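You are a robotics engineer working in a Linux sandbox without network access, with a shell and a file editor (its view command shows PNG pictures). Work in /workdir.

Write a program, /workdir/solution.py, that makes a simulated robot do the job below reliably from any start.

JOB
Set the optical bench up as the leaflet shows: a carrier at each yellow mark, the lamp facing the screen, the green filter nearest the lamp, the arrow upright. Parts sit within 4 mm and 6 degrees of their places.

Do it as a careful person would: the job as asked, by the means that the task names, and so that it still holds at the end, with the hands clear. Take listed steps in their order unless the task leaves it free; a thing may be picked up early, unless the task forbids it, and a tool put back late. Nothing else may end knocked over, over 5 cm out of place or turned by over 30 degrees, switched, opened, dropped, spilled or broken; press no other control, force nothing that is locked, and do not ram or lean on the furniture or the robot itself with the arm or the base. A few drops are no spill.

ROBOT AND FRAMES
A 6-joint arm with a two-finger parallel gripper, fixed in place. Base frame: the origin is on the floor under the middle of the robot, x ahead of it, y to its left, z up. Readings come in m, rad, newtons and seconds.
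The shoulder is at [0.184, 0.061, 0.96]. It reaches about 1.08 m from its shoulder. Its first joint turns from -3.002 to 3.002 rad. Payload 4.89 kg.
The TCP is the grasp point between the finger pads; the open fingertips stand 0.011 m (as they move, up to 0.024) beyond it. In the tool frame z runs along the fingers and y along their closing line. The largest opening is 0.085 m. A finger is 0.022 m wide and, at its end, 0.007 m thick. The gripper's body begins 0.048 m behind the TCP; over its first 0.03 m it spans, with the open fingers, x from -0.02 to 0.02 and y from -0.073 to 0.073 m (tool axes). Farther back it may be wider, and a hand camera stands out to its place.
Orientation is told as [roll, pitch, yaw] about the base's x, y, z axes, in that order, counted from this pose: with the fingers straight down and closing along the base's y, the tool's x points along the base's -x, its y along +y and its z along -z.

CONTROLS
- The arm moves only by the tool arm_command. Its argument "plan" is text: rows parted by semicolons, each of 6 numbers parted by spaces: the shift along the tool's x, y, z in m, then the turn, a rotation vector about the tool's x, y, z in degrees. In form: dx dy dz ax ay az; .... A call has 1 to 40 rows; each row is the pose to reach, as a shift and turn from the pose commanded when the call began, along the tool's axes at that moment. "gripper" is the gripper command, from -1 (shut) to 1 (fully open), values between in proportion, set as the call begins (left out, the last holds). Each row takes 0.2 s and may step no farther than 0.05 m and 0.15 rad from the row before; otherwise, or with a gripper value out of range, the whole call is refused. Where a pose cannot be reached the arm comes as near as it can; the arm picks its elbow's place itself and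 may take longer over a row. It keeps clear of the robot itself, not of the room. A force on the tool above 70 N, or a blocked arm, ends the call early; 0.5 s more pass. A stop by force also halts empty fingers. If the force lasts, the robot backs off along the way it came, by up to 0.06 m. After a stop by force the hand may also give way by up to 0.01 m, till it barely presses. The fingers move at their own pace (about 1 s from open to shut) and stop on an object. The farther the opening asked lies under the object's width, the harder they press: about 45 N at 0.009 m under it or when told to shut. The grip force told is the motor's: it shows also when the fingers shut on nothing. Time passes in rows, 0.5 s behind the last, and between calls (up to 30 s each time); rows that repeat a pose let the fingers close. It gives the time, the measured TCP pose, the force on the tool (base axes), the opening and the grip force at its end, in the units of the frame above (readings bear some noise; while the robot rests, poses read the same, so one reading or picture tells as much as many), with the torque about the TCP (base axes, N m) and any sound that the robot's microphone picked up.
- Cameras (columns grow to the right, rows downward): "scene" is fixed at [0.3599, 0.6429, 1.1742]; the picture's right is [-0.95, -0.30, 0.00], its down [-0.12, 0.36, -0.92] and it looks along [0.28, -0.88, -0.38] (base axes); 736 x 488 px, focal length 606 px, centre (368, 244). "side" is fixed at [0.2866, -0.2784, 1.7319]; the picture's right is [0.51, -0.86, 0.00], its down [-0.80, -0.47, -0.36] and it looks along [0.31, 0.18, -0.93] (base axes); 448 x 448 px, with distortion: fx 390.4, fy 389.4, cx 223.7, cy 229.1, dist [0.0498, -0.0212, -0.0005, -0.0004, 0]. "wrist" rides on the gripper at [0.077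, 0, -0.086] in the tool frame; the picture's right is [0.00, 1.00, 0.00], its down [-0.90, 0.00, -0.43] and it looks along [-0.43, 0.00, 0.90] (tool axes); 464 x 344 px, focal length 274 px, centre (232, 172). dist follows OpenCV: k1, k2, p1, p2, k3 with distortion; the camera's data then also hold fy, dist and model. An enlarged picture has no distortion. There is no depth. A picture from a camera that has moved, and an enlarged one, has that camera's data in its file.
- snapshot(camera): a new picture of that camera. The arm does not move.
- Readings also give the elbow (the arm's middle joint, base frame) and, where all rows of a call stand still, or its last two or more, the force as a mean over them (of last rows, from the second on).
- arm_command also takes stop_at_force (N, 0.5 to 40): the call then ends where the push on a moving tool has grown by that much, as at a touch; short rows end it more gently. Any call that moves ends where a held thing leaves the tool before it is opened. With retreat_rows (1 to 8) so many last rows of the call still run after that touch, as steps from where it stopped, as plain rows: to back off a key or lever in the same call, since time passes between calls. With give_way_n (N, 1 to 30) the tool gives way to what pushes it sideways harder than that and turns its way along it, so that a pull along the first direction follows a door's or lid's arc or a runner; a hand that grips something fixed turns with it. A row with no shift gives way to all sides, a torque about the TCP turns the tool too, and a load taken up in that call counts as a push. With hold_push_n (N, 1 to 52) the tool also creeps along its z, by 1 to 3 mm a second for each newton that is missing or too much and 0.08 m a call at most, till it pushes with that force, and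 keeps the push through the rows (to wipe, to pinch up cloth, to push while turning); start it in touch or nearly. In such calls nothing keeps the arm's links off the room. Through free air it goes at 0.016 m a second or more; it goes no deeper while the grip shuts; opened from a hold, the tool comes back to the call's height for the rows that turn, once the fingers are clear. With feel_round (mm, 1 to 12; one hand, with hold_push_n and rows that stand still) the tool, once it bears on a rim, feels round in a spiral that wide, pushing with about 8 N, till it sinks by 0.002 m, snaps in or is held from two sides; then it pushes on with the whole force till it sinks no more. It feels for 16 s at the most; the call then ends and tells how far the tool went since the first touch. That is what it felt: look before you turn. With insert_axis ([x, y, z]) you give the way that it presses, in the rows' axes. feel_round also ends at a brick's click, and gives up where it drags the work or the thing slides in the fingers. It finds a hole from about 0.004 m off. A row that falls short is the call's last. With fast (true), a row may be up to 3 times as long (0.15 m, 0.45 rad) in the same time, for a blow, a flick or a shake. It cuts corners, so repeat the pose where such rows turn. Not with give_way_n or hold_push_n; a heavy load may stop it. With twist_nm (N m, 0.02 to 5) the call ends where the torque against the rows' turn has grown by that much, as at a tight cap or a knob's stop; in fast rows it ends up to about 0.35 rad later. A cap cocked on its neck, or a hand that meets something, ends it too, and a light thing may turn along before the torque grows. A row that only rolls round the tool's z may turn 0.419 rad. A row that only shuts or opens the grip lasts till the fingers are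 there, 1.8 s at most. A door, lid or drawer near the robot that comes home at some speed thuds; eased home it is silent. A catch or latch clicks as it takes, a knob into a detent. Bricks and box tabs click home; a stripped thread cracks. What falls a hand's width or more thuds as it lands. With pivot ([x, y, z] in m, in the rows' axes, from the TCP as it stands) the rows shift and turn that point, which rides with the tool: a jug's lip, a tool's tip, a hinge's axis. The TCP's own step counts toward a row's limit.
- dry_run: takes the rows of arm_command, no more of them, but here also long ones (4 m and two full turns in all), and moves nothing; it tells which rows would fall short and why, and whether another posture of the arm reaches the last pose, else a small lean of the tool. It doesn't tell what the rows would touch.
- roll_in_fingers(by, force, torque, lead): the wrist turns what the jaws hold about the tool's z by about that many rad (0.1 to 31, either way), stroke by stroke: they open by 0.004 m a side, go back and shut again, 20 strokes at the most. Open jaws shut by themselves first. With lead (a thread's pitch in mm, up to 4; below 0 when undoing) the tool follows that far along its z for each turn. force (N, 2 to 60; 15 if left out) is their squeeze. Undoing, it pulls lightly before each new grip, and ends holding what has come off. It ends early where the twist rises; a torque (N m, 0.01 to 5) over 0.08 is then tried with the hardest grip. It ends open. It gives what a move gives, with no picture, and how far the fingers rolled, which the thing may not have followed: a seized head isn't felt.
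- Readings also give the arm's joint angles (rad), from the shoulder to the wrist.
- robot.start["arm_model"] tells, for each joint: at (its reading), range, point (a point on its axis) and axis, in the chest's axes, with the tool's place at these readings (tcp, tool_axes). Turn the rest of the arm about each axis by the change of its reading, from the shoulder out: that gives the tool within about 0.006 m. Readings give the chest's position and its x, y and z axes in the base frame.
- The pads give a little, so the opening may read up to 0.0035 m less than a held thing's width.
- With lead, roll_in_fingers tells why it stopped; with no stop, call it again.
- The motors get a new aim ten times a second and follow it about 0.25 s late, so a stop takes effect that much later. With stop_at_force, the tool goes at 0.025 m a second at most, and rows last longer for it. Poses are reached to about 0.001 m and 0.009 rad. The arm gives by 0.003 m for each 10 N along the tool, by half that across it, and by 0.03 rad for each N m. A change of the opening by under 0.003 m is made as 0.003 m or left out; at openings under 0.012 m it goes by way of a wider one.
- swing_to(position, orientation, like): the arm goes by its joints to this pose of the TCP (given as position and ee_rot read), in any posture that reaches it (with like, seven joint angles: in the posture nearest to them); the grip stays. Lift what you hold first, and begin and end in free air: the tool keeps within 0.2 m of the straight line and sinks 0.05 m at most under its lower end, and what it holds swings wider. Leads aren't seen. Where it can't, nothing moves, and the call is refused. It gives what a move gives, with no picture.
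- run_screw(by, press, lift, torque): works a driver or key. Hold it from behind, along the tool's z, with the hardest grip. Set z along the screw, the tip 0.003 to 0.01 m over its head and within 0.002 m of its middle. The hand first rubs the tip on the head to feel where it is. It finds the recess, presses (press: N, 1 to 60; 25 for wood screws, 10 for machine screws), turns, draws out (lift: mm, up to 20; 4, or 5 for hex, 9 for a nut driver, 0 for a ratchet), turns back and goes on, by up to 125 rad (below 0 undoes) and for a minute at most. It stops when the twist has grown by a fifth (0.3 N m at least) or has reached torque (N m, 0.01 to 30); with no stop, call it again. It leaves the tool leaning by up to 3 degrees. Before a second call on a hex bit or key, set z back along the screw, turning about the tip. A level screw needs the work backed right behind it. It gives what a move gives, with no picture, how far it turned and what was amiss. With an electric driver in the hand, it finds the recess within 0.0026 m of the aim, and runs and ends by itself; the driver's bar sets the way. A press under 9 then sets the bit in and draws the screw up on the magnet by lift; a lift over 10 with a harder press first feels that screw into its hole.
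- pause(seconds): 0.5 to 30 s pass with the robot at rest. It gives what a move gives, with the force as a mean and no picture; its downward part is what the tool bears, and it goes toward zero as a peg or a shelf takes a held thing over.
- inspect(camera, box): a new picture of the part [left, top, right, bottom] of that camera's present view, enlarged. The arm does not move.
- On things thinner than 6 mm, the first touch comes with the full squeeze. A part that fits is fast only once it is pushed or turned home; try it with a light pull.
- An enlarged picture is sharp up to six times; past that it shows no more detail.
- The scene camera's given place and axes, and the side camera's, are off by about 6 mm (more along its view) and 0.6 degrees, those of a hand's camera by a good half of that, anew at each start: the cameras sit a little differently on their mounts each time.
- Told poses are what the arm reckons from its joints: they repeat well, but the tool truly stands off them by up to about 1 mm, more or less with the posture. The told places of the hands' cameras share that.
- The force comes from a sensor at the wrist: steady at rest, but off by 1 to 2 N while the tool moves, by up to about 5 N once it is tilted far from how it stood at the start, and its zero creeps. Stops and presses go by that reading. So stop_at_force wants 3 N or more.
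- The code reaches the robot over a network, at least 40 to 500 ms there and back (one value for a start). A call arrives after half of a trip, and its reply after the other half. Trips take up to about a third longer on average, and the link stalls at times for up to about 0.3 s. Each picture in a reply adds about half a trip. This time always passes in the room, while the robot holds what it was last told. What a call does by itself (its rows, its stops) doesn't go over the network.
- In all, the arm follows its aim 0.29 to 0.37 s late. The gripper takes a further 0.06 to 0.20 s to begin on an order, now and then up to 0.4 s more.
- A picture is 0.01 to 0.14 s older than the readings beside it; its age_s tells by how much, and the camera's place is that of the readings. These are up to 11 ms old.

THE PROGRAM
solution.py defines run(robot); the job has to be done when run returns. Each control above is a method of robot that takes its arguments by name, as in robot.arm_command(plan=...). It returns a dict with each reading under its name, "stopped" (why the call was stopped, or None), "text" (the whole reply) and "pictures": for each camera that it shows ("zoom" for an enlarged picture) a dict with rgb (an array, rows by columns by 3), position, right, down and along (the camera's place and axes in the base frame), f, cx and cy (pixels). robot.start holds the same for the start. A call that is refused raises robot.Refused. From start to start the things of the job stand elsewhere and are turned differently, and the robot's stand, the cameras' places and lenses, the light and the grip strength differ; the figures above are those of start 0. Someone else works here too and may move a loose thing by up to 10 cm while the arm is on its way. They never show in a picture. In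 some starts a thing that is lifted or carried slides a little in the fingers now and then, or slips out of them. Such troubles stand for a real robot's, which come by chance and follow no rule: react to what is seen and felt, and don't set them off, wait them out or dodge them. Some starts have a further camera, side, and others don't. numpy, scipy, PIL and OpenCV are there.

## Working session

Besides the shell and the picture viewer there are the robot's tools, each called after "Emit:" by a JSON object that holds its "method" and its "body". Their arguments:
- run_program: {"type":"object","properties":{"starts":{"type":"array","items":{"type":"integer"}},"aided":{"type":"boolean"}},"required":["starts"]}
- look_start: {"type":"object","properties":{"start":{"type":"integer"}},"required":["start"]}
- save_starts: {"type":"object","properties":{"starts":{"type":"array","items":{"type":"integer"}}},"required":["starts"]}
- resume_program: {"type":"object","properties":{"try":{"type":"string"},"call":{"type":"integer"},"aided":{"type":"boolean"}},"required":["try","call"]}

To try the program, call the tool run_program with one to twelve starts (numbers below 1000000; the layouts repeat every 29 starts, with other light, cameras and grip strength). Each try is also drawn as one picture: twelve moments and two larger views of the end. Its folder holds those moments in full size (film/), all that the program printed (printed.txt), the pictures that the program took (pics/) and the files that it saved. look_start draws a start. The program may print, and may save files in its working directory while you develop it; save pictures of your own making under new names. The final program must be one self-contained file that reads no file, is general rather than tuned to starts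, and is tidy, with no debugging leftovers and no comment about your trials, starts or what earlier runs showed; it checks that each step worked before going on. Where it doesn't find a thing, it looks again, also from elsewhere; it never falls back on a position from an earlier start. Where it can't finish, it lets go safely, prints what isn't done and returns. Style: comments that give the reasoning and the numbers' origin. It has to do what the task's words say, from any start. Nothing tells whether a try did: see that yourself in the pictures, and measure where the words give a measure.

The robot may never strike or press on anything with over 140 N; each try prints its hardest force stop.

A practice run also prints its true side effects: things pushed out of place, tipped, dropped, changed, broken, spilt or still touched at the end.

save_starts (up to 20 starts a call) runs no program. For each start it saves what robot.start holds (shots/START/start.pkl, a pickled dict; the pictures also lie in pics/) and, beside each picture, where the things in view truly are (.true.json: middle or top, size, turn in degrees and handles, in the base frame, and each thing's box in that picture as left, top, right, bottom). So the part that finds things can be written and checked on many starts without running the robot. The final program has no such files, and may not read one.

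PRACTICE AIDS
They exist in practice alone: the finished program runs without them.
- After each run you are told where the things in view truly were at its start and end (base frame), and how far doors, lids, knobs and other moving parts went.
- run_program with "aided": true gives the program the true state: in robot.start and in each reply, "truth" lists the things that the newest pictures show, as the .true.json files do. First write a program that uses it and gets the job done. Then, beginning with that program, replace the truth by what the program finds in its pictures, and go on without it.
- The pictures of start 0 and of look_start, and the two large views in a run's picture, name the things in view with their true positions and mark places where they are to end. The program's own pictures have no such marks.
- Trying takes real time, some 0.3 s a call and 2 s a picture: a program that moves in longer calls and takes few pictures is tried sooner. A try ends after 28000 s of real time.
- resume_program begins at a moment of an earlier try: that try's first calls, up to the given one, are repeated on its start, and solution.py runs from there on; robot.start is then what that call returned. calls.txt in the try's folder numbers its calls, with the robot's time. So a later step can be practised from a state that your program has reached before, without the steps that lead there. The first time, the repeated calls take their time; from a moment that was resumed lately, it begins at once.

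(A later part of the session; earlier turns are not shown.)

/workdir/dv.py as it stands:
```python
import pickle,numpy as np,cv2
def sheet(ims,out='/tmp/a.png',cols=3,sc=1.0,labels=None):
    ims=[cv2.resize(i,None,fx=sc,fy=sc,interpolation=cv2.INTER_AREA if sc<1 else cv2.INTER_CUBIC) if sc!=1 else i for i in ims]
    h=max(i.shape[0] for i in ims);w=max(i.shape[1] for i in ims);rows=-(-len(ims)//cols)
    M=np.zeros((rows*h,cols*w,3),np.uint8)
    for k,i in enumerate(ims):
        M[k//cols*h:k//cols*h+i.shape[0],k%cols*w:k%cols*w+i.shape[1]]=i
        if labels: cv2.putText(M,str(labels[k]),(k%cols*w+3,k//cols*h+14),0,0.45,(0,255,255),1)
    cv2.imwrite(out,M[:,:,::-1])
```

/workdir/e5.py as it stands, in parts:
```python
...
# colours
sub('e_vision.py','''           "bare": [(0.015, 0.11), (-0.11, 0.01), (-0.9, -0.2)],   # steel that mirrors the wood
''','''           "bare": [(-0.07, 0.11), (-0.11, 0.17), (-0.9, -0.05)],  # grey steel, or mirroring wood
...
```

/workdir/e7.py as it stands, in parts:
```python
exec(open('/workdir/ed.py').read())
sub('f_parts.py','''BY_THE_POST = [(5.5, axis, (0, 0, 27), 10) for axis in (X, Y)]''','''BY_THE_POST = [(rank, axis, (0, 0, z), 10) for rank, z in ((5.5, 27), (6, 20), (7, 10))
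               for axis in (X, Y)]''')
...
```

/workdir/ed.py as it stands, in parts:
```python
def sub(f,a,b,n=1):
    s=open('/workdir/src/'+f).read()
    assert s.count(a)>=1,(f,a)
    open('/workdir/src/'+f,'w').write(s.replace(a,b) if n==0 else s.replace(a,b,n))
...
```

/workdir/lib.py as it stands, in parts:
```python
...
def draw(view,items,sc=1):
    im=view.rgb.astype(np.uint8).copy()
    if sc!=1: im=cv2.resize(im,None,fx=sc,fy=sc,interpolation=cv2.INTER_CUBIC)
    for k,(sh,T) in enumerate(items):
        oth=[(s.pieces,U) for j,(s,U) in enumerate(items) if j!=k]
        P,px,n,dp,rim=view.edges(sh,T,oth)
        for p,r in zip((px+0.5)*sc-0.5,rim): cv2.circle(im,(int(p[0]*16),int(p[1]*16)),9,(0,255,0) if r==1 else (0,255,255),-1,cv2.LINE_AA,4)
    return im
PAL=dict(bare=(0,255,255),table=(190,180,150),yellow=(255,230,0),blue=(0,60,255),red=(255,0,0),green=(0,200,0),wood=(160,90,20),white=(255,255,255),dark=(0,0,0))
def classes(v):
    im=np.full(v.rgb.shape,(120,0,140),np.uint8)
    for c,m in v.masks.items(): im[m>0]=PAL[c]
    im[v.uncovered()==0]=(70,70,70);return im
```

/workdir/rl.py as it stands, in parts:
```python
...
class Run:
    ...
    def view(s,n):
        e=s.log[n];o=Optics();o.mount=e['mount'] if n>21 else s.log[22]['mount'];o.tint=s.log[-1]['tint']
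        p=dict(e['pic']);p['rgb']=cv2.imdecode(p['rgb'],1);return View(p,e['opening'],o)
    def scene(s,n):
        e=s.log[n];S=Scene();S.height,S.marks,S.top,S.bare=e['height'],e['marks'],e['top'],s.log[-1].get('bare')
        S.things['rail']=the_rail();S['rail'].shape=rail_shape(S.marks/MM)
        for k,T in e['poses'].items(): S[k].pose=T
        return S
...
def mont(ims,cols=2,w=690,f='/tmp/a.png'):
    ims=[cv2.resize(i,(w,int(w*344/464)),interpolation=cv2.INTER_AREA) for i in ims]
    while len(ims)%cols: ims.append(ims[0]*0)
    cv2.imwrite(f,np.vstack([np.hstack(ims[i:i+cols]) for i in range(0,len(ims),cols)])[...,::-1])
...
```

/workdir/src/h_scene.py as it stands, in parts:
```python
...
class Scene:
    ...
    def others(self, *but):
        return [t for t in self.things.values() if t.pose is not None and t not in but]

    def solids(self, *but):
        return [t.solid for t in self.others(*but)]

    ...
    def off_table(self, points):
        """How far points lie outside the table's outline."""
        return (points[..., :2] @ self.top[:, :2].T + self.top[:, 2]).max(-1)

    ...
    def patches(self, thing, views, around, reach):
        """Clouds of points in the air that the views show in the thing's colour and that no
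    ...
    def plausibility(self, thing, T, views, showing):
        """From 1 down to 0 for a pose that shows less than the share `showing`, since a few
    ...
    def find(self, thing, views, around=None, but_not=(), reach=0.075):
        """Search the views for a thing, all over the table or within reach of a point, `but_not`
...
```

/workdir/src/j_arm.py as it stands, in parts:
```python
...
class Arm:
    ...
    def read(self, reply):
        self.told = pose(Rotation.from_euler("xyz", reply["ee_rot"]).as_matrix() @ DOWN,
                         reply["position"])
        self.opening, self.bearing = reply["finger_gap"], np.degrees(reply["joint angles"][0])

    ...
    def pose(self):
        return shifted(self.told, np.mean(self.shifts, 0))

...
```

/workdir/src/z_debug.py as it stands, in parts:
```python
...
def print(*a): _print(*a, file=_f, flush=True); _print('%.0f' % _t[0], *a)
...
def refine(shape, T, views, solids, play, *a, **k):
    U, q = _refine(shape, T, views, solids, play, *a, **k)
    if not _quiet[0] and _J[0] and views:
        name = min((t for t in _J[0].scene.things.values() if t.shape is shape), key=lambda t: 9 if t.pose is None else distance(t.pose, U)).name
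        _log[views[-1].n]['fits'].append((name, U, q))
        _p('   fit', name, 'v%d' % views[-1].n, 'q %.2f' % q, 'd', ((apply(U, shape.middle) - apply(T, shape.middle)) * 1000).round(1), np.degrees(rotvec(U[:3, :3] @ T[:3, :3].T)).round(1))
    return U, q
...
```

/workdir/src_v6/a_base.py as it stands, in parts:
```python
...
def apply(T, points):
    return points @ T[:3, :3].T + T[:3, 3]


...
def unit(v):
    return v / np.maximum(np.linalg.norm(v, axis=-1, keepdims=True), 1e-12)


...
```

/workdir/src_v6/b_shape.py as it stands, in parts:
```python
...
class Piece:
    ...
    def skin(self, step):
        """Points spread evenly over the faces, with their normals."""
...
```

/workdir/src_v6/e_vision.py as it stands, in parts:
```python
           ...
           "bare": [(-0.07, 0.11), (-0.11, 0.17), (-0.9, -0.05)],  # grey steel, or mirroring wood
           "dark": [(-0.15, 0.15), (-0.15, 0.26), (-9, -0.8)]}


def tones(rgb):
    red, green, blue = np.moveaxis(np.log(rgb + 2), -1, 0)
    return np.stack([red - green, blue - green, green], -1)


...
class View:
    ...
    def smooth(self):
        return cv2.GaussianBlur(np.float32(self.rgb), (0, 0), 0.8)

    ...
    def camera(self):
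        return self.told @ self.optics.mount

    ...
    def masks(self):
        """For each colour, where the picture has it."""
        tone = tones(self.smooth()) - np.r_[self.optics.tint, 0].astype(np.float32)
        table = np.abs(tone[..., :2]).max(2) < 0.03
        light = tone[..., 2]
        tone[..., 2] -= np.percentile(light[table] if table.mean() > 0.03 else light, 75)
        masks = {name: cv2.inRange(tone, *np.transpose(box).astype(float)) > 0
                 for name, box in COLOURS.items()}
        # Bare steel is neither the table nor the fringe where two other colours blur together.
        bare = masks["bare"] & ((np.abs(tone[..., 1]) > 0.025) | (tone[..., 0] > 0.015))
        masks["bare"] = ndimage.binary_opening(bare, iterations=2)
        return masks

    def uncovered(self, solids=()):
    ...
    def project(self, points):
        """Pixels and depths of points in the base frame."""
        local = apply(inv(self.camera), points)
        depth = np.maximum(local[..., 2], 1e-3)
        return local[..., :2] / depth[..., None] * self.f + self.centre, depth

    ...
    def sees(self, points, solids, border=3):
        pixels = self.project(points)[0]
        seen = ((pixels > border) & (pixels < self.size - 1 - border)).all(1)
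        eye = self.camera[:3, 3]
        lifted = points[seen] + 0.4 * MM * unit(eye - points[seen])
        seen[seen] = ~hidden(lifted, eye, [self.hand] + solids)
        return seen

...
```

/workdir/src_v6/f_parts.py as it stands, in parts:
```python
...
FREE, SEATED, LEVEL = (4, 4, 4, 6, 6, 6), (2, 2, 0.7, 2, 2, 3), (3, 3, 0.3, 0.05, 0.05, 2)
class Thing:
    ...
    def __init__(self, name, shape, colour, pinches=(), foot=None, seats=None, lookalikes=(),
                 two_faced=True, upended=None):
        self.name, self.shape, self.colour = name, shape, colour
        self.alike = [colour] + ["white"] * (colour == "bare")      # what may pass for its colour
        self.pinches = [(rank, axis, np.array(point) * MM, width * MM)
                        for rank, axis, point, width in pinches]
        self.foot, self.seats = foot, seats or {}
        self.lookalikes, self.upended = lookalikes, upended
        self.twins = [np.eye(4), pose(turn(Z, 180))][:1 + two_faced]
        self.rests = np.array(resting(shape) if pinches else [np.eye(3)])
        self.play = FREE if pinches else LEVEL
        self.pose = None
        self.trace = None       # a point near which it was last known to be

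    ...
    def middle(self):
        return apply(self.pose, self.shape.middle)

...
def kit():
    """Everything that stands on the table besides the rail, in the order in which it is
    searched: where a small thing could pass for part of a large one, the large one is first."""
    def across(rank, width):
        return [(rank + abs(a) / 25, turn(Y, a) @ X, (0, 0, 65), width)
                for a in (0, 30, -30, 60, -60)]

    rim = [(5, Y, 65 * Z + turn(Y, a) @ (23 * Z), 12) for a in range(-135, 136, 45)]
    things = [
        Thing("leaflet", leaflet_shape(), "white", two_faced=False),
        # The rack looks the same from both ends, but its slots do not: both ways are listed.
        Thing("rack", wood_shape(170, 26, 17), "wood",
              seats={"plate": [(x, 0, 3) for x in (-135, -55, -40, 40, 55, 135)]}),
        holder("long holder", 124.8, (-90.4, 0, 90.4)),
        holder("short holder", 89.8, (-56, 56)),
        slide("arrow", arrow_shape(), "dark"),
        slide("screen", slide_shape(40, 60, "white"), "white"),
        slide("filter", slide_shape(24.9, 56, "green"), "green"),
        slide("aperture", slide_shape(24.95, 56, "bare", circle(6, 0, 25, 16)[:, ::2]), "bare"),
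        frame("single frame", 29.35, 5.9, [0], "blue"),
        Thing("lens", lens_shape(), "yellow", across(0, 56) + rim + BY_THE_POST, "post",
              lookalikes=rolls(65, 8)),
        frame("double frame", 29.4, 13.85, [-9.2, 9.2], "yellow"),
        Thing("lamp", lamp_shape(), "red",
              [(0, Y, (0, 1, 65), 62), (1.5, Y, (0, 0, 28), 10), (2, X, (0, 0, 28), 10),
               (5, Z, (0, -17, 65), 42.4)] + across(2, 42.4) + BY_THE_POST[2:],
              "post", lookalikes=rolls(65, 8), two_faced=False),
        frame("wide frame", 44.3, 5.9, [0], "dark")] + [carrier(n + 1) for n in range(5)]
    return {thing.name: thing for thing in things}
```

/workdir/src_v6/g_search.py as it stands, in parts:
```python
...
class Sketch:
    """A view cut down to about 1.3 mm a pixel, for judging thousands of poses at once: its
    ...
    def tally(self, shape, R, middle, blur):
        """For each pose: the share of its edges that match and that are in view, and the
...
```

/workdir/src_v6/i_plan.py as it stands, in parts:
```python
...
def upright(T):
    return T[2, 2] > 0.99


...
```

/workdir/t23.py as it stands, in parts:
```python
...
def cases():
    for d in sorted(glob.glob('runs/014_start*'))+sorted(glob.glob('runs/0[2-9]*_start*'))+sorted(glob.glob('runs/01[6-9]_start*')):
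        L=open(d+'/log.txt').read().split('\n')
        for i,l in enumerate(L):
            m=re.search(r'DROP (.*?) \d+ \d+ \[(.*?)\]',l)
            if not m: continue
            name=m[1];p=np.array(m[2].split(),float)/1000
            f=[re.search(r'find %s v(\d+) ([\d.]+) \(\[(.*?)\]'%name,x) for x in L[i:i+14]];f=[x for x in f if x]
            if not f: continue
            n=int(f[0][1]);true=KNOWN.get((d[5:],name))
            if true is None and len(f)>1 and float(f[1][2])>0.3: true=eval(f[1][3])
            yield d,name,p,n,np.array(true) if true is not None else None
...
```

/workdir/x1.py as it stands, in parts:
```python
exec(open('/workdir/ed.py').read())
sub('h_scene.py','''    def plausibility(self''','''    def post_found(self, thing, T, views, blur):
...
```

```bash
cd /workdir && export OMP_NUM_THREADS=1 && cat > t31.py <<'EOF'
exec(open('rl.py').read().split("if __name__")[0])
R=Run('020_start613');S=R.scene(219);t=S['wide frame'];t.pose=None
V=[R.view(k) for k in range(203,220)]
p=np.array([[0.519,0.254,0.746]])
print(S.off_table(p),S.off_table(np.array([[1.07,-0.64,0.8],[1.04,-0.56,0.78]])))
print([(n,o.middle.round(3).tolist()) for n,o in S.things.items() if o.pose is not None])
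vs=[v for v in V if ((v.project(p)[0]>0)&(v.project(p)[0]<v.size)).all()]
print(len(vs),[v.project(p)[0].round() for v in vs])
mont([x for v in vs[:3] for x in (v.rgb,classes(v))],2,600)
EOF
python3 t31.py; cat /tmp/c1.txt
```

```text
[-0.049] [-0.0625 -0.0867]
[('leaflet', [1.018, -0.243, 0.873]), ('rack', [0.826, -0.375, 0.75]), ('long holder', [0.804, -0.057, 0.753]), ('short holder', [0.577, -0.018, 0.753]), ('arrow', [0.815, -0.241, 0.772]), ('screen', [0.822, -0.335, 0.775]), ('filter', [0.839, -0.51, 0.773]), ('aperture', [0.83, -0.43, 0.773]), ('single frame', [0.709, -0.146, 0.824]), ('lens', [0.708, -0.216, 0.832]), ('double frame', [0.712, -0.066, 0.824]), ('lamp', [0.711, 0.012, 0.829]), ('carrier 1', [0.712, 0.013, 0.785]), ('carrier 2', [0.712, -0.067, 0.785]), ('carrier 3', [0.709, -0.146, 0.785]), ('carrier 4', [0.708, -0.216, 0.785]), ('carrier 5', [0.705, -0.366, 0.785]), ('rail', [0.704, -0.186, 0.759])]
4 [array([[187., 147.]]), array([[279., 146.]]), array([[373., 116.]]), array([[462.,  48.]])]
#### 020_start633
carrier 1     ok  ['0.6/r0.6/w22/l0,0/+0/1s']
carrier 2     ok  ['0.6/r0.6/w22/l0,0/+0/1s']
carrier 3     ok  ['0.7/r0.6/w22/l1,0/+0/1s']
carrier 4     ok  ['0.7/r0.6/w22/l0,0/+0/1s']
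carrier 5     ok  ['0.7/r0.6/w22/l1,0/+0/1s']
lamp          ok  ['6.6/r1.2/w62/l15,60/+0/4s']
double frame  ok  ['6.5/r1.8/w59/l44,45/+0/9s']
single frame  ok  ['0.0/r0.0/w59/l1,0/+0/3s']
lens          ok  ['1.0/r0.0/w56/l22,23/+0/3s']
wide frame    ok  ['1.6/r1.5/w8/l1,0/+0/2s']
filter        ok  ['1.8/r1.8/w50/l2,0/+0/3s']
arrow         ok  ['1.8/r1.8/w50/l2,0/+0/3s']
aperture      ok  ['1.9/r1.8/w50/l4,0/+0/4s']
screen        ok  ['1.0/r0.6/w80/l3,0/+0/3s']
#### 019_start606
carrier 1     ok  ['0.7/r0.6/w22/l1,0/+0/1s']
carrier 2     ok  ['0.6/r0.6/w22/l0,0/+0/1s']
carrier 3     ok  ['0.7/r0.6/w22/l0,0/+0/1s']
carrier 4     ok  ['0.7/r0.6/w22/l1,0/+0/1s']
carrier 5     ok  ['0.7/r0.6/w22/l0,0/+0/1s']
lamp          ok  ['1.0/r0.0/w62/l7,30/via/18s', '10.6/r6.2/w42/l39,52/via/8s', '5.8/r2.0/w42/l45,45/+0/0s']
double frame  ok  ['0.6/r0.6/w59/l1,0/via/21s', '5.6/r1.2/w59/l38,52/+0/0s']
single frame  ok  ['0.0/r0.0/w59/l1,0/+0/4s']
lens          ok  ['1.0/r0.0/w56/l23,23/+0/4s']
wide frame    ok  ['1.5/r1.5/w8/l1,0/+0/3s']
filter        ok  ['3.9/r0.6/w50/l29,30/+8/3s']
arrow         ok  ['1.8/r1.8/w50/l1,0/+0/3s']
aperture      ok  ['2.6/r1.8/w50/l17,15/+0/2s']
```

View /tmp/a.png

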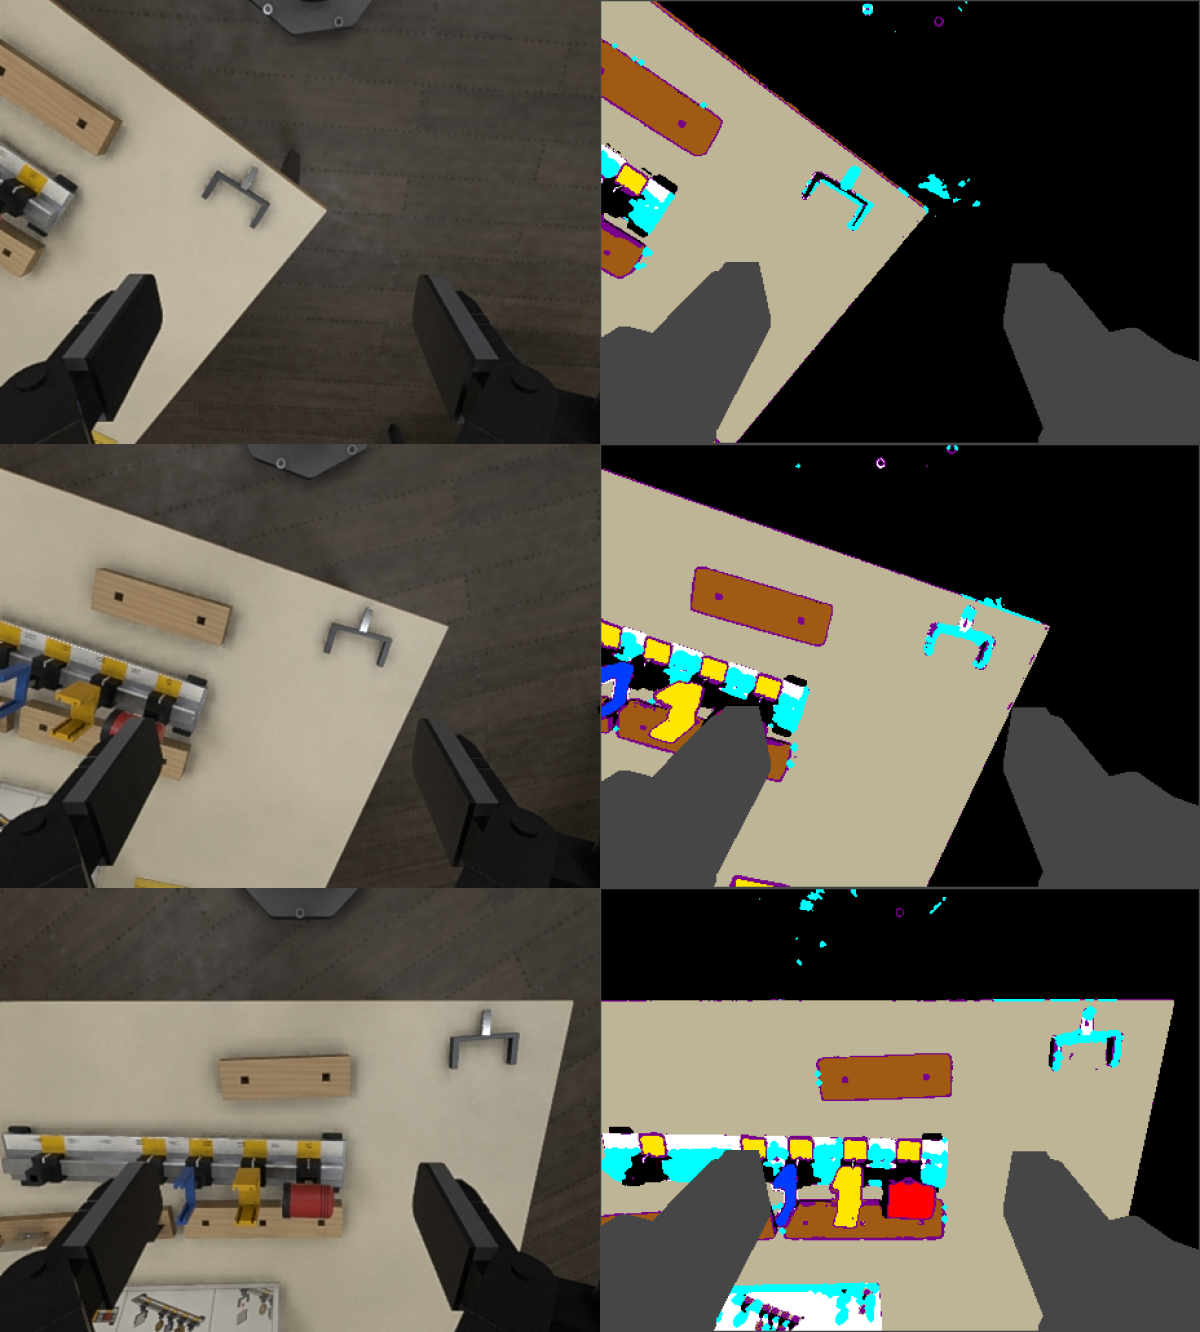

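```bash
cd /workdir && export OMP_NUM_THREADS=1 && cat > t32.py <<'EOF'
exec(open('rl.py').read().split("if __name__")[0])
def tone_of(v):
    tone = tones(v.smooth()) - np.r_[v.optics.tint, 0].astype(np.float32)
    table = np.abs(tone[..., :2]).max(2) < 0.03
    light = tone[..., 2]
    tone[..., 2] -= np.percentile(light[table] if table.mean() > 0.03 else light, 75)
    return tone
def stats(S,t,V):
    sh=t.shape;k=(sh.colours==t.colour);P=apply(t.pose,sh.skin[k]);N=sh.normals[k]@t.pose[:3,:3].T;up=[];side=[]
    for v in V:
        seen=v.sees(P,S.solids())&(np.sum(N*unit(v.camera[:3,3]-P),1)>0.3)
        if seen.sum()<10: continue
        px=v.project(P[seen])[0].round().astype(int);x=tone_of(v)[px[:,1],px[:,0]]
        up.append(x[N[seen,2]>0.7]);side.append(x[N[seen,2]<=0.7])
    f=lambda a:'%s %s'%(np.median(np.vstack(a),0).round(2),np.percentile(np.vstack(a)[:,2],[20,80]).round(2)) if len(a) and len(np.vstack(a)) else '-'
    return 'up '+f(up)+' side '+f(side)
if __name__=='__main__':
  for d in sorted(glob.glob('runs/01[3-9]_start*'))+sorted(glob.glob('runs/020*')):
    try: R=Run(d);S=R.scene(26)
    except Exception as e: continue
    V=[R.view(k) for k in range(1,15)]
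    for n in 'wide frame','carrier 3':
        t=S[n]
        if t.pose is not None: print(d[5:],n[:4],'U' if upright(t.pose) else 'L',stats(S,t,V),flush=True)
EOF
python3 t32.py; cat /tmp/c1.txt | tail -52
```

```text
013_start291 wide U up [-0.03  0.13 -0.84] [-1.01 -0.63] side [ 0.01  0.02 -1.15] [-1.47 -0.73]
013_start291 carr U up [-0.03  0.09 -1.37] [-1.68 -0.69] side [-0.03  0.11 -1.53] [-1.81 -1.05]
013_start292 wide U up [-0.04  0.14 -0.82] [-0.93 -0.67] side [ 0.    0.02 -1.05] [-1.46 -0.35]
013_start292 carr U up [-0.05  0.15 -1.21] [-1.62 -0.83] side [-0.03  0.09 -1.75] [-1.86 -1.34]
013_start294 wide U up [-0.01  0.11 -0.87] [-1.02 -0.65] side [ 0.03  0.03 -0.99] [-1.28 -0.73]
013_start294 carr U up [-0.01  0.09 -1.38] [-1.77 -0.92] side [ 0.    0.04 -1.54] [-1.84 -0.83]
013_start307 wide U up [-0.01  0.11 -0.88] [-1.   -0.69] side [ 0.02  0.05 -1.02] [-1.41 -0.75]
013_start307 carr U up [-0.01  0.1  -1.38] [-1.71 -0.98] side [-0.    0.06 -1.39] [-1.76 -0.73]
013_start313 wide U up [-0.01  0.11 -0.94] [-1.11 -0.75] side [ 0.02  0.03 -1.11] [-1.26 -0.91]
013_start313 carr U up [-0.01  0.11 -1.35] [-1.76 -0.89] side [ 0.02  0.02 -1.67] [-1.94 -0.97]
013_start317 wide U up [-0.02  0.11 -0.74] [-0.96 -0.58] side [ 0.01  0.04 -1.  ] [-1.32 -0.68]
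013_start317 carr U up [-0.01  0.1  -1.36] [-1.68 -0.69] side [ 0.01  0.07 -1.58] [-1.8  -1.13]
014_start324 wide U up [-0.01  0.09 -0.71] [-0.96 -0.5 ] side [-0.01  0.05 -0.95] [-1.2  -0.59]
014_start324 carr U up [-0.01  0.09 -1.37] [-1.73 -0.65] side [ 0.01  0.04 -1.58] [-1.96 -0.81]
014_start327 wide U up [-0.02  0.11 -0.78] [-0.91 -0.6 ] side [ 0.    0.02 -1.27] [-1.5  -0.46]
014_start327 carr U up [-0.03  0.12 -1.26] [-1.64 -0.85] side [-0.    0.01 -0.9 ] [-1.69 -0.34]
014_start331 wide U up [-0.01  0.09 -0.98] [-1.14 -0.8 ] side [ 0.02  0.   -0.91] [-1.17 -0.63]
014_start331 carr U up [-0.02  0.1  -1.46] [-1.77 -1.  ] side [-0.01  0.06 -1.57] [-1.79 -0.58]
014_start332 wide U up [-0.01  0.08 -0.76] [-1.06 -0.48] side [ 0.01  0.01 -0.87] [-1.24 -0.43]
014_start332 carr U up [-0.03  0.12 -1.37] [-1.79 -0.86] side [-0.03  0.11 -1.59] [-1.85 -0.87]
014_start333 wide U up [-0.01  0.09 -0.67] [-0.93 -0.49] side [ 0.02  0.02 -0.98] [-1.25 -0.58]
014_start333 carr U up [-0.03  0.11 -1.4 ] [-1.68 -0.76] side [-0.01  0.06 -1.64] [-1.81 -1.33]
015_start333 wide U up [-0.06  0.17 -0.96] [-1.02 -0.91] side [-0.04  0.11 -0.96] [-1.18 -0.89]
015_start333 carr U up [-0.04  0.14 -1.68] [-1.93 -1.3 ] side [ 0.02 -0.   -1.71] [-2.05 -1.23]
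016_start360 wide U up [-0.03  0.13 -0.94] [-1.06 -0.81] side [ 0.01  0.04 -1.04] [-1.26 -0.88]
016_start360 carr U up [-0.03  0.12 -1.45] [-1.71 -1.04] side [-0.01  0.05 -1.54] [-1.79 -0.99]
016_start361 wide U up [-0.    0.05 -0.71] [-0.98 -0.47] side [-0.01  0.04 -1.02] [-1.21 -0.55]
016_start361 carr U up [-0.02  0.11 -1.35] [-1.7  -0.54] side [-0.    0.07 -1.62] [-1.86 -1.34]
016_start364 wide U up [-0.03  0.14 -0.9 ] [-1.01 -0.74] side [ 0.05  0.01 -1.21] [-1.45 -0.65]
016_start364 carr U up [-0.02  0.12 -1.48] [-1.79 -1.  ] side [-0.    0.02 -1.55] [-1.88 -0.34]
016_start366 wide U up [-0.04  0.14 -0.81] [-0.97 -0.68] side [ 0.03  0.02 -1.37] [-1.54 -0.9 ]
016_start366 carr U up [-0.03  0.13 -1.38] [-1.74 -0.91] side [-0.04  0.11 -1.64] [-1.79 -1.16]
016_start367 wide U up [-0.02  0.12 -0.82] [-1.02 -0.61] side [ 0.01  0.04 -1.03] [-1.33 -0.81]
016_start367 carr U up [-0.02  0.1  -1.43] [-1.72 -0.77] side [-0.01  0.06 -1.55] [-1.79 -0.98]
017_start360 wide U up [-0.06  0.16 -0.98] [-1.09 -0.83] side [-0.03  0.1  -1.06] [-1.3  -0.89]
017_start360 carr U up [-0.04  0.15 -1.65] [-1.95 -1.18] side [ 0.03  0.02 -1.81] [-2.1  -1.23]
018_start368 wide U up [-0.01  0.11 -0.95] [-1.07 -0.82] side [ 0.06 -0.01 -0.86] [-1.14 -0.59]
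018_start368 carr U up [-0.02  0.1  -1.37] [-1.63 -0.91] side [ 0.    0.04 -1.57] [-1.88 -0.76]
018_start369 wide U up [-0.04  0.14 -0.78] [-0.97 -0.58] side [ 0.01  0.04 -1.11] [-1.33 -0.84]
018_start369 carr U up [-0.04  0.13 -1.45] [-1.81 -1.06] side [-0.02  0.08 -1.74] [-1.98 -1.42]
018_start372 wide U up [-0.02  0.12 -0.7 ] [-0.95 -0.58] side [ 0.01  0.04 -1.11] [-1.44 -0.7 ]
018_start372 carr U up [-0.03  0.12 -1.35] [-1.75 -0.83] side [-0.03  0.11 -1.61] [-1.88 -1.39]
018_start374 wide U up [-0.04  0.14 -0.93] [-1.09 -0.77] side [ 0.01  0.02 -1.1 ] [-1.33 -0.76]
018_start374 carr U up [-0.04  0.13 -1.45] [-1.72 -1.13] side [-0.01  0.03 -1.58] [-1.81 -0.81]
019_start595 wide U up [-0.02  0.12 -0.81] [-0.94 -0.6 ] side [ 0.01  0.01 -1.  ] [-1.5 -0.4]
019_start595 carr U up [-0.03  0.12 -1.42] [-1.72 -1.1 ] side [-0.    0.03 -1.53] [-1.79 -0.85]
019_start602 wide U up [-0.04  0.14 -0.96] [-1.06 -0.75] side [-0.    0.06 -1.08] [-1.25 -0.89]
019_start602 carr U up [-0.04  0.14 -1.43] [-1.84 -0.94] side [-0.01  0.08 -1.59] [-1.82 -1.28]
019_start605 wide U up [-0.03  0.13 -0.84] [-0.99 -0.68] side [ 0.06  0.   -1.16] [-1.43 -0.89]
019_start605 carr U up [-0.02  0.12 -1.32] [-1.6  -1.03] side [ 0.    0.05 -1.6 ] [-1.85 -0.81]
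019_start606 wide U up [-0.02  0.1  -0.8 ] [-1.   -0.54] side [ 0.02  0.04 -1.02] [-1.25 -0.73]
019_start606 carr U up [-0.02  0.1  -1.33] [-1.73 -0.63] side [-0.01  0.07 -1.53] [-1.77 -1.19]
019_start608 wide U up [-0.03  0.14 -0.84] [-0.99 -0.66] side [ 0.03  0.01 -1.35] [-1.56 -1.05]
019_start608 carr U up [-0.02  0.11 -1.37] [-1.74 -0.87] side [-0.01  0.06 -1.64] [-1.92 -1.25]
020_start611 wide U up [-0.05  0.16 -0.84] [-0.93 -0.75] side [ 0.04  0.   -1.4 ] [-1.73 -0.79]
020_start611 carr L up [-0.05  0.15 -1.27] [-1.74 -0.95] side [-0.01  0.05 -1.48] [-1.71 -0.6 ]
020_start613 wide U up [-0.04  0.14 -0.89] [-1.03 -0.7 ] side [ 0.01  0.03 -1.03] [-1.41 -0.76]
020_start613 carr U up [-0.03  0.12 -1.43] [-1.8  -0.99] side [-0.01  0.04 -1.6 ] [-1.84 -1.05]
020_start621 wide U up [-0.02  0.1  -0.95] [-1.14 -0.68] side [ 0.01  0.01 -0.92] [-1.2  -0.46]
020_start621 carr U up [-0.02  0.09 -1.34] [-1.68 -0.66] side [-0.02  0.07 -1.5 ] [-1.79 -0.69]
020_start623 wide U up [-0.01  0.09 -0.64] [-0.91 -0.47] side [-0.01  0.07 -0.99] [-1.25 -0.69]
020_start623 carr U up [-0.02  0.09 -1.36] [-1.73 -0.44] side [-0.04  0.11 -1.58] [-1.76 -1.35]
020_start633 wide U up [-0.05  0.15 -0.78] [-0.98 -0.63] side [ 0.    0.03 -1.05] [-1.49 -0.52]
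020_start633 carr U up [-0.04  0.14 -1.45] [-1.72 -1.14] side [-0.02  0.06 -1.64] [-1.96 -1.02]
#### 020_start633
carrier 1     ok  ['0.6/r0.6/w22/l0,0/+0/1s']
carrier 2     ok  ['0.6/r0.6/w22/l0,0/+0/1s']
carrier 3     ok  ['0.7/r0.6/w22/l1,0/+0/1s']
carrier 4     ok  ['0.7/r0.6/w22/l0,0/+0/1s']
carrier 5     ok  ['0.7/r0.6/w22/l1,0/+0/1s']
lamp          ok  ['6.6/r1.2/w62/l15,60/+0/4s']
double frame  ok  ['6.5/r1.8/w59/l44,45/+0/9s']
single frame  ok  ['0.0/r0.0/w59/l1,0/+0/3s']
lens          ok  ['1.0/r0.0/w56/l22,23/+0/3s']
wide frame    ok  ['1.6/r1.5/w8/l1,0/+0/2s']
filter        ok  ['1.8/r1.8/w50/l2,0/+0/3s']
arrow         ok  ['1.8/r1.8/w50/l2,0/+0/3s']
aperture      ok  ['1.9/r1.8/w50/l4,0/+0/4s']
screen        ok  ['1.0/r0.6/w80/l3,0/+0/3s']
#### 019_start606
carrier 1     ok  ['0.7/r0.6/w22/l1,0/+0/1s']
carrier 2     ok  ['0.6/r0.6/w22/l0,0/+0/1s']
carrier 3     ok  ['0.7/r0.6/w22/l0,0/+0/1s']
carrier 4     ok  ['0.7/r0.6/w22/l1,0/+0/1s']
carrier 5     ok  ['0.7/r0.6/w22/l0,0/+0/1s']
lamp          ok  ['1.0/r0.0/w62/l7,30/via/18s', '10.6/r6.2/w42/l39,52/via/8s', '5.8/r2.0/w42/l45,45/+0/0s']
double frame  ok  ['0.6/r0.6/w59/l1,0/via/21s', '5.6/r1.2/w59/l38,52/+0/0s']
single frame  ok  ['0.0/r0.0/w59/l1,0/+0/4s']
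lens          ok  ['1.0/r0.0/w56/l23,23/+0/4s']
wide frame    ok  ['1.5/r1.5/w8/l1,0/+0/3s']
filter        ok  ['3.9/r0.6/w50/l29,30/+8/3s']
arrow         ok  ['1.8/r1.8/w50/l1,0/+0/3s']
aperture      ok  ['2.6/r1.8/w50/l17,15/+0/2s']
screen        ok  ['1.4/r1.2/w80/l6,8/+0/3s']
#### 018_start374
carrier 1     ok  ['0.7/r0.6/w22/l1,0/+0/1s']
carrier 2     ok  ['0.6/r0.6/w22/l0,0/+0/1s']
carrier 3     ok  ['0.7/r0.6/w22/l0,0/+0/1s']
carrier 4     ok  ['0.7/r0.6/w22/l0,0/+0/1s']
carrier 5     ok  ['0.7/r0.6/w22/l0,0/+0/1s']
lamp          ok  ['0.9/r0.0/w62/l7,30/via/17s', '10.6/r6.2/w42/l39,52/via/8s', '5.8/r2.0/w42/l45,45/+0/0s']
double frame  ok  ['0.6/r0.6/w59/l0,0/via/19s', '5.6/r1.2/w59/l38,52/+0/1s']
single frame  ok  ['0.0/r0.0/w59/l0,0/+0/4s']
lens          ok  ['1.0/r0.0/w56/l23,23/+0/4s']
wide frame    ok  ['1.5/r1.5/w8/l0,0/+0/3s']
```

```bash
cd /workdir && export OMP_NUM_THREADS=1 && cat > /tmp/e1.py <<'EOF'
exec(open('/workdir/ed.py').read())
sub('e_vision.py','''           "dark": [(-0.15, 0.15), (-0.15, 0.26), (-9, -0.8)]}
''','''           "dark": [(-0.15, 0.15), (-0.15, 0.26), (-9, -0.8)],
           "slate": [(-0.15, 0.04), (0.05, 0.26), (-0.8, -0.4)]}    # dark grey, where it is lit
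# For a search by one colour, the other colours that may pass for it.
ALIKE = {"bare": ["white"], "dark": ["slate"], "slate": ["dark"]}
''')
sub('e_vision.py','''        masks["bare"] = ndimage.binary_opening(bare, iterations=2)
''','''        masks["bare"] = ndimage.binary_opening(bare, iterations=2)
        masks["slate"] |= masks["dark"]
''')
sub('f_parts.py','''        self.alike = [colour] + ["white"] * (colour == "bare")      # what may pass for its colour
''','''        self.alike = [colour] + ALIKE.get(colour, [])
''')
sub('f_parts.py','''44.3, 5.9, [0], "dark")''','''44.3, 5.9, [0], "slate")''')
EOF
python3 /tmp/e1.py; sed -i "s/PAL=dict(/PAL=dict(slate=(0,0,90),/" lib.py
cat > t33.py <<'EOF'
exec(open('rl.py').read().split("if __name__")[0])
import re
name='wide frame'
for d in sys.argv[1:]:
    R=Run(d);L=open('runs/'+d+'/log.txt').read();out=[]
    F=re.findall(r'find %s v(\d+) ([\d.]+) \(\[(.*?)\]'%name,L)
    for i,(n,s,p) in enumerate(F[:4]):
        n=int(n);p=np.array(eval(p))
        if i==0: S=R.scene(26);V=[R.view(k) for k in range(1,15)];around=None;[setattr(S['carrier %d'%k],'pose',None) for k in range(1,6)]
        else:
            S=R.scene(n);V=[R.view(k) for k in range(n-2,n+1)]
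            if S[name].pose is None: continue
            around=S[name].middle
        S[name].pose=None
        T,sc=S.find(S[name],V,around)
        out.append('%s>%.2f e%s'%(s,sc,None if T is None else int(1000*np.linalg.norm(apply(T,S[name].shape.middle)-p))))
    print(d,out,flush=True)
EOF
cat > t31.py <<'EOF'
exec(open('rl.py').read().split("if __name__")[0])
R=Run('020_start613');S=R.scene(219);t=S['wide frame'];t.pose=None
V=[R.view(k) for k in range(203,220)]
t0=time.time();c=S.patches(t,V,None,0);print([(len(x),x.mean(0).round(2).tolist()) for x in c],time.time()-t0)
for _ in range(3):
    t.pose=None;t0=time.time();T,s=S.find(t,V);print(s,apply(T,t.shape.middle),time.time()-t0)
EOF
python3 t31.py; timeout 520 python3 t33.py 014_start324 014_start333 016_start361 018_start372 020_start623 019_start606 019_start602 020_start621 018_start368; tail -22 /tmp/c1.txt
```

```text
[(1579, [0.67, -0.1, 0.84]), (532, [1.07, -0.65, 0.8]), (329, [0.52, 0.24, 0.79]), (295, [0.71, -0.37, 0.78]), (278, [1.03, -0.58, 0.79]), (258, [0.96, -0.22, 0.79]), (212, [0.98, -0.4, 0.78]), (96, [0.52, -0.8, 0.81]), (91, [0.99, -0.09, 0.85]), (80, [0.72, -0.18, 0.74])] 2.4022724628448486
0.6155490321204363 [0.5194 0.2549 0.7468] 10.713437795639038
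0.6154375244702517 [0.5194 0.2549 0.7468] 10.031025409698486
0.6155038324619495 [0.5194 0.2549 0.7468] 9.708529472351074
014_start324 ['0.65>0.40 e3', '0.95>0.96 e0', '0.78>0.78 e0', '0.62>0.60 e0']
014_start333 ['0.65>0.54 e3', '0.87>0.92 e0', '0.71>0.57 e0']
016_start361 ['0.70>0.75 e5', '0.60>0.69 e0', '0.79>0.86 e0', '0.79>0.85 e0']
018_start372 ['0.59>0.50 e1', '0.90>0.90 e0', '0.86>0.84 e0', '0.82>0.81 e0']
020_start623 ['0.67>0.43 e3', '0.81>0.86 e0']
019_start606 ['0.63>0.47 e2', '0.87>0.88 e0', '0.73>0.76 e0', '0.74>0.76 e0']
019_start602 ['0.87>0.67 e4', '0.83>0.94 e0', '0.81>0.81 e0', '0.77>0.78 e0']
020_start621 ['0.69>0.27 e3', '0.93>0.94 e0', '0.74>0.75 e0', '0.75>0.77 e0']
018_start368 ['0.56>0.54 e4', '0.30>0.00 eNone', '0.80>0.65 e0', '0.73>0.74 e0']
single frame  ok  ['0.0/r0.0/w59/l0,0/+0/3s']
lens          ok  ['1.0/r0.0/w56/l23,23/+0/4s']
wide frame    ok  ['1.5/r1.5/w8/l1,0/+0/3s']
filter        ok  ['1.9/r1.8/w50/l2,0/+0/3s']
arrow         ok  ['1.8/r1.8/w50/l1,0/+0/4s']
aperture      ok  ['1.8/r1.8/w50/l1,0/+0/4s']
screen        ok  ['1.0/r0.6/w80/l0,0/+0/2s']
#### 019_start602
carrier 1     ok  ['0.7/r0.6/w22/l1,0/+0/1s']
carrier 2     ok  ['0.6/r0.6/w22/l1,0/+0/1s']
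carrier 3     ok  ['0.7/r0.6/w22/l1,0/+0/1s']
carrier 4     ok  ['0.6/r0.6/w22/l0,0/+0/1s']
carrier 5     ok  ['0.6/r0.6/w22/l1,0/+0/1s']
lamp          ok  ['4.0/r0.0/w62/l1,2/via/11s', '2.7/r0.0/w62/l38,38/+0/0s']
double frame  ok  ['7.1/r2.7/w8/l38,52/+0/8s']
single frame  ok  ['0.0/r0.0/w59/l1,0/+0/3s']
lens          ok  ['4.0/r0.0/w56/l0,0/+0/4s']
wide frame    ok  ['1.5/r1.5/w8/l0,0/+0/4s']
filter        ok  ['3.1/r0.6/w50/l21,22/+8/3s']
arrow         ok  ['1.9/r1.8/w50/l1,0/+0/3s']
aperture      ok  ['2.0/r1.8/w50/l8,8/+0/3s']
screen        ok  ['1.0/r0.6/w80/l2,0/+0/2s']
```

```bash
cd /workdir && export OMP_NUM_THREADS=1 && cat > t34.py <<'EOF'
exec(open('rl.py').read().split("if __name__")[0])
name='wide frame'
for d in sys.argv[1:]:
    R=Run(d);S=R.scene(26);V=[R.view(k) for k in range(1,15)];[setattr(S['carrier %d'%k],'pose',None) for k in range(1,6)]
    t=S[name];T=t.pose;t.pose=None
    print(d,[ '%.2f'%S.find(t,V)[1] for _ in range(2)])
    sk=[Sketch(v,np.array([0.7,0,S.height]),[([p for p in o.shape.pieces if p.colour in t.alike or o.pinches],o.pose) for o in S.others(t)]) for v in V]
    a=np.array([s.tally(t.shape,T[None,:3,:3],apply(T,t.shape.middle)[None],1)[:,0] for s in sk]);print(a.sum(0),refine(t.shape,T,V,S.solids(t),SEATED,blurs=(2,1.3,.8,.5))[1],S.plausibility(t,T,V,0.45))
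    k=np.argsort(-a[:,3])[:2]
mont([x for i in k for x in (draw(V[i],[(t.shape,T)]),classes(V[i]))],2,690)
EOF
sed -i "s/for c,m in v.masks.items(): im\[m>0\]=PAL\[c\]/for c in PAL: im[v.masks[c]>0]=PAL[c]/; s/PAL=dict(slate=(0,0,90),\(.*\),dark=(0,0,0))/PAL=dict(\1,slate=(0,0,110),dark=(0,0,0))/" lib.py; grep PAL= lib.py; python3 t34.py 014_start324 020_start623 020_start621; grep -a "find wide" runs/018_start368/log.txt | head -3;  grep -a "find wide" runs/020_start621/log.txt | head -3
```

```text
PAL=dict(bare=(0,255,255),table=(190,180,150),yellow=(255,230,0),blue=(0,60,255),red=(255,0,0),green=(0,200,0),wood=(160,90,20),white=(255,255,255),slate=(0,0,110),dark=(0,0,0))
014_start324 ['0.40', '0.40']
[1.3756 3.9167 2.0803 4.2868] 0.4361654700696515 1
020_start623 ['0.43', '0.43']
[1.2502 3.3542 2.0733 3.482 ] 0.467357451780997 1
020_start621 ['0.27', '0.27']
[1.5584 4.3958 2.8934 4.2669] 0.2842310956248912 1
  88.1|  89   find wide frame v14 0.56 ([0.6292, 0.0863, 0.7831], 1)
 937.0| 318   find wide frame v188 0.30 ([0.6293, 0.0926, 0.7818], 5)
1152.1| 354   find wide frame v233 0.80 ([0.6277, 0.0928, 0.7836], 4)
  91.1|  81   find wide frame v14 0.69 ([0.6542, 0.1079, 0.7842], 1)
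1343.2| 322   find wide frame v257 0.93 ([0.654, 0.108, 0.7844], 0)
1408.8| 331   find wide frame v268 0.74 ([0.7582, -0.3181, 0.8233], 0)
```

View /tmp/a.png

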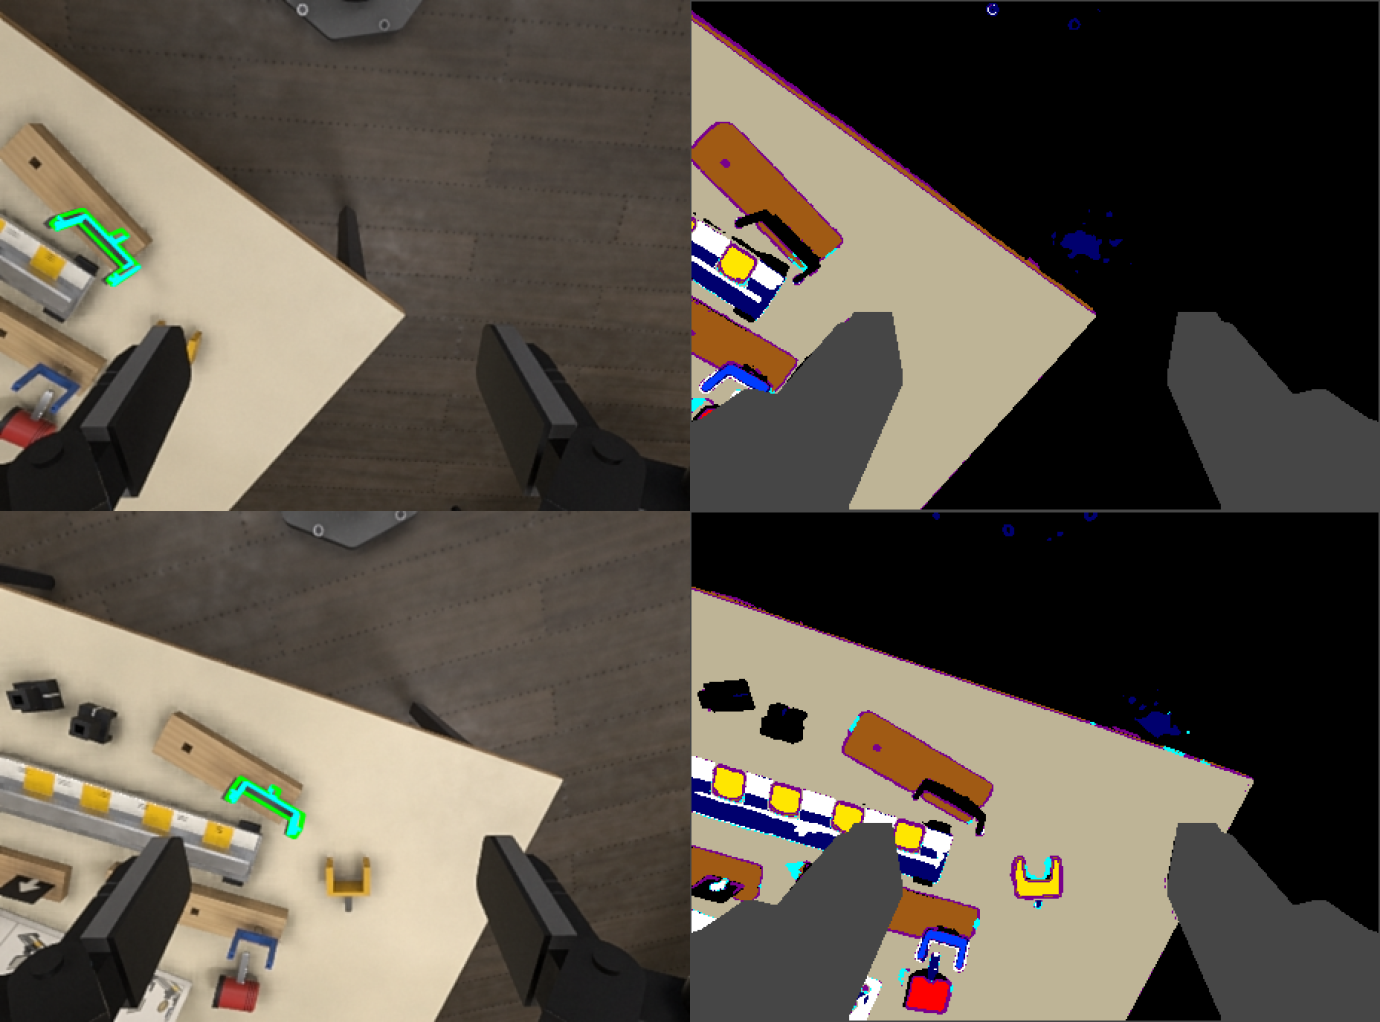

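```bash
cd /workdir && export OMP_NUM_THREADS=1 && sed -i "s/o.mount=e\['mount'\] if n>21 else s.log\[22\]\['mount'\]/o.mount=e['mount'] if n>25 else s.log[26]['mount']/" rl.py && grep -n "o.mount" rl.py && sed -i 's/F\[:4\]/F[:1]/' t33.py && (python3 t33.py 014_start324 014_start333 016_start361 018_start372 020_start623 019_start606 019_start602 020_start621 018_start368 019_start595 019_start605 019_start608 > /tmp/o1.txt &) ; sed -n '/== wide frame/,+25p' runs/018_start368/log.txt | head -40 | cut -c1-170; python3 rl.py 018_start368 186 187 188; sleep 60; cat /tmp/o1.txt
```

```text
7:        e=s.log[n];o=Optics();o.mount=e['mount'] if n>25 else s.log[26]['mount'];o.tint=s.log[-1]['tint']
1136.9| 353 == wide frame
1152.1| 354   find wide frame v233 0.80 ([0.6277, 0.0928, 0.7836], 4)
1152.1| 354    fit wide frame v233 q 0.86 d [-0. -0. -0.] [-0.  0. -0.]
1152.1| 354 == carrier 5
1163.2| 355   find carrier 5 v236 0.65 ([0.7484, -0.3783, 0.7837], 0)
1163.2| 355    fit carrier 5 v236 q 0.83 d [-0.   0.  -0.1] [0.1 0.1 0. ]
1163.2| 355   mis 0.24 [0.1 0.9 0.1] [-0.1 -0.1  0.3]
1163.2| 358   plan 1.6 rank 1.5 w 8 lean 4 0 room 0.008 0.008 direct +0
1169.0| 358    jaws 24.5 -> 24.4 0N [1.1, 0.6, -0.3]
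1175.5| 358    fit wide frame v237 q 0.86 d [0.1 0.1 0.4] [ 0.1 -0.1  0. ]
1178.6| 358    fit wide frame v238 q 0.85 d [-0.1  0.1 -0. ] [-0. -0.  0.]
1180.3| 358    settle [-0.2  0.6  0.2] [ 0.1 -0.  -0. ]
1181.8| 358    jaws -0.5 -> 8.4 31N [0.4, 0.9, -0.3]
1184.5| 359    held v239 q 0.78 [ 0.3 -0.3 -0. ] [-0.3 -0.2 -0.2] 
1192.2| 360    held v240 q 0.77 [-0.  -0.1  0.1] [-0.1  0.  -0.3] 
1192.2| 360    fit carrier 5 v240 q 0.68 d [ 0.4  0.3 -0.1] [-0.2  0.1  0. ]
1194.9| 361    held v241 q 0.78 [ 0.1 -0.1 -0.1] [-0.   0.  -0.2] 
1194.9| 361    fit carrier 5 v241 q 0.73 d [ 0.2 -0.2 -0.1] [-0.1  0.  -0. ]
1194.9| 361    settle [0.1 0.4 0.7] [0.2 0.2 0. ]
1200.5| 361    in, short 0.1 [-0.4, 0.7, 3.6]
1202.3| 361    jaws 24.5 -> 24.4 0N [0.7, 0.8, 0.3]
1211.7| 362   find wide frame v244 0.73 ([0.749, -0.3784, 0.8221], 0)
1211.7| 362    fit wide frame v244 q 0.77 d [-0.  0. -0.] [ 0.1  0.1 -0. ]
1211.7| 362   mis 0.12 [-0.1  0.2 -0.4] [0.1 0.1 0. ]
1211.7| 362 == filter
1220.8| 363   find filter v247 0.65 ([0.8989, -0.5539, 0.77], 1)
3039.5| 784 == wide frame
3046.6| 784   find wide frame v648 0.69 ([0.7487, -0.3781, 0.8226], 0)
3046.6| 785    fit wide frame v648 q 0.76 d [ 0.1  0.  -0. ] [ 0.  -0.1 -0.1]
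3046.6| 785   mis 0.05 [ 0. -0.  0.] [0.1 0.2 0. ]
3046.6| 787   plan 1.0 rank 0.6 w 80 lean 2 0 room 0.008 0.008 direct +0
3052.8| 787    fit screen v649 q 0.83 d [ 0.3 -0.3  0.1] [ 0.  -0.  -0.1]
3055.7| 787    fit screen v650 q 0.67 d [-0.2 -0.2  0.2] [-0.   0.1  0. ]
3055.7| 787    settle [0.2 0.3 0.2] [-0.   0.1 -0.1]
3057.9| 787    jaws 71.2 -> 80.0 30N [0.5, 0.4, 1.2]
3060.6| 788    held v651 q 0.72 [-0.3 -0.1  0.4] [-0.2 -0.8  0. ] 
3067.1| 789    held v652 q 0.69 [-0.5  0.   0.7] [-0.1 -0.6  0.1] 
3067.1| 789    fit wide frame v652 q 0.78 d [ 0.2 -0.1  0. ] [-0.   0.2  0. ]
3069.6| 789    held v653 q 0.70 [-0.3 -0.2  0.5] [-0.3 -0.7 -0.1] 
3069.6| 790    fit wide frame v653 q 0.79 d [0.2 0.3 0. ] [ 0.1  0.1 -0.1]
014_start324 ['0.65>0.72 e0']
014_start333 ['0.65>0.75 e0']
016_start361 ['0.70>0.78 e0']
018_start372 ['0.59>0.72 e0']
020_start623 ['0.67>0.77 e0']
019_start606 ['0.63>0.70 e0']
019_start602 ['0.87>0.87 e0']
020_start621 ['0.69>0.72 e0']
018_start368 ['0.56>0.60 e0']
019_start595 ['0.65>0.75 e0']
019_start605 ['0.53>0.64 e0']
019_start608 ['0.57>0.64 e0']
```

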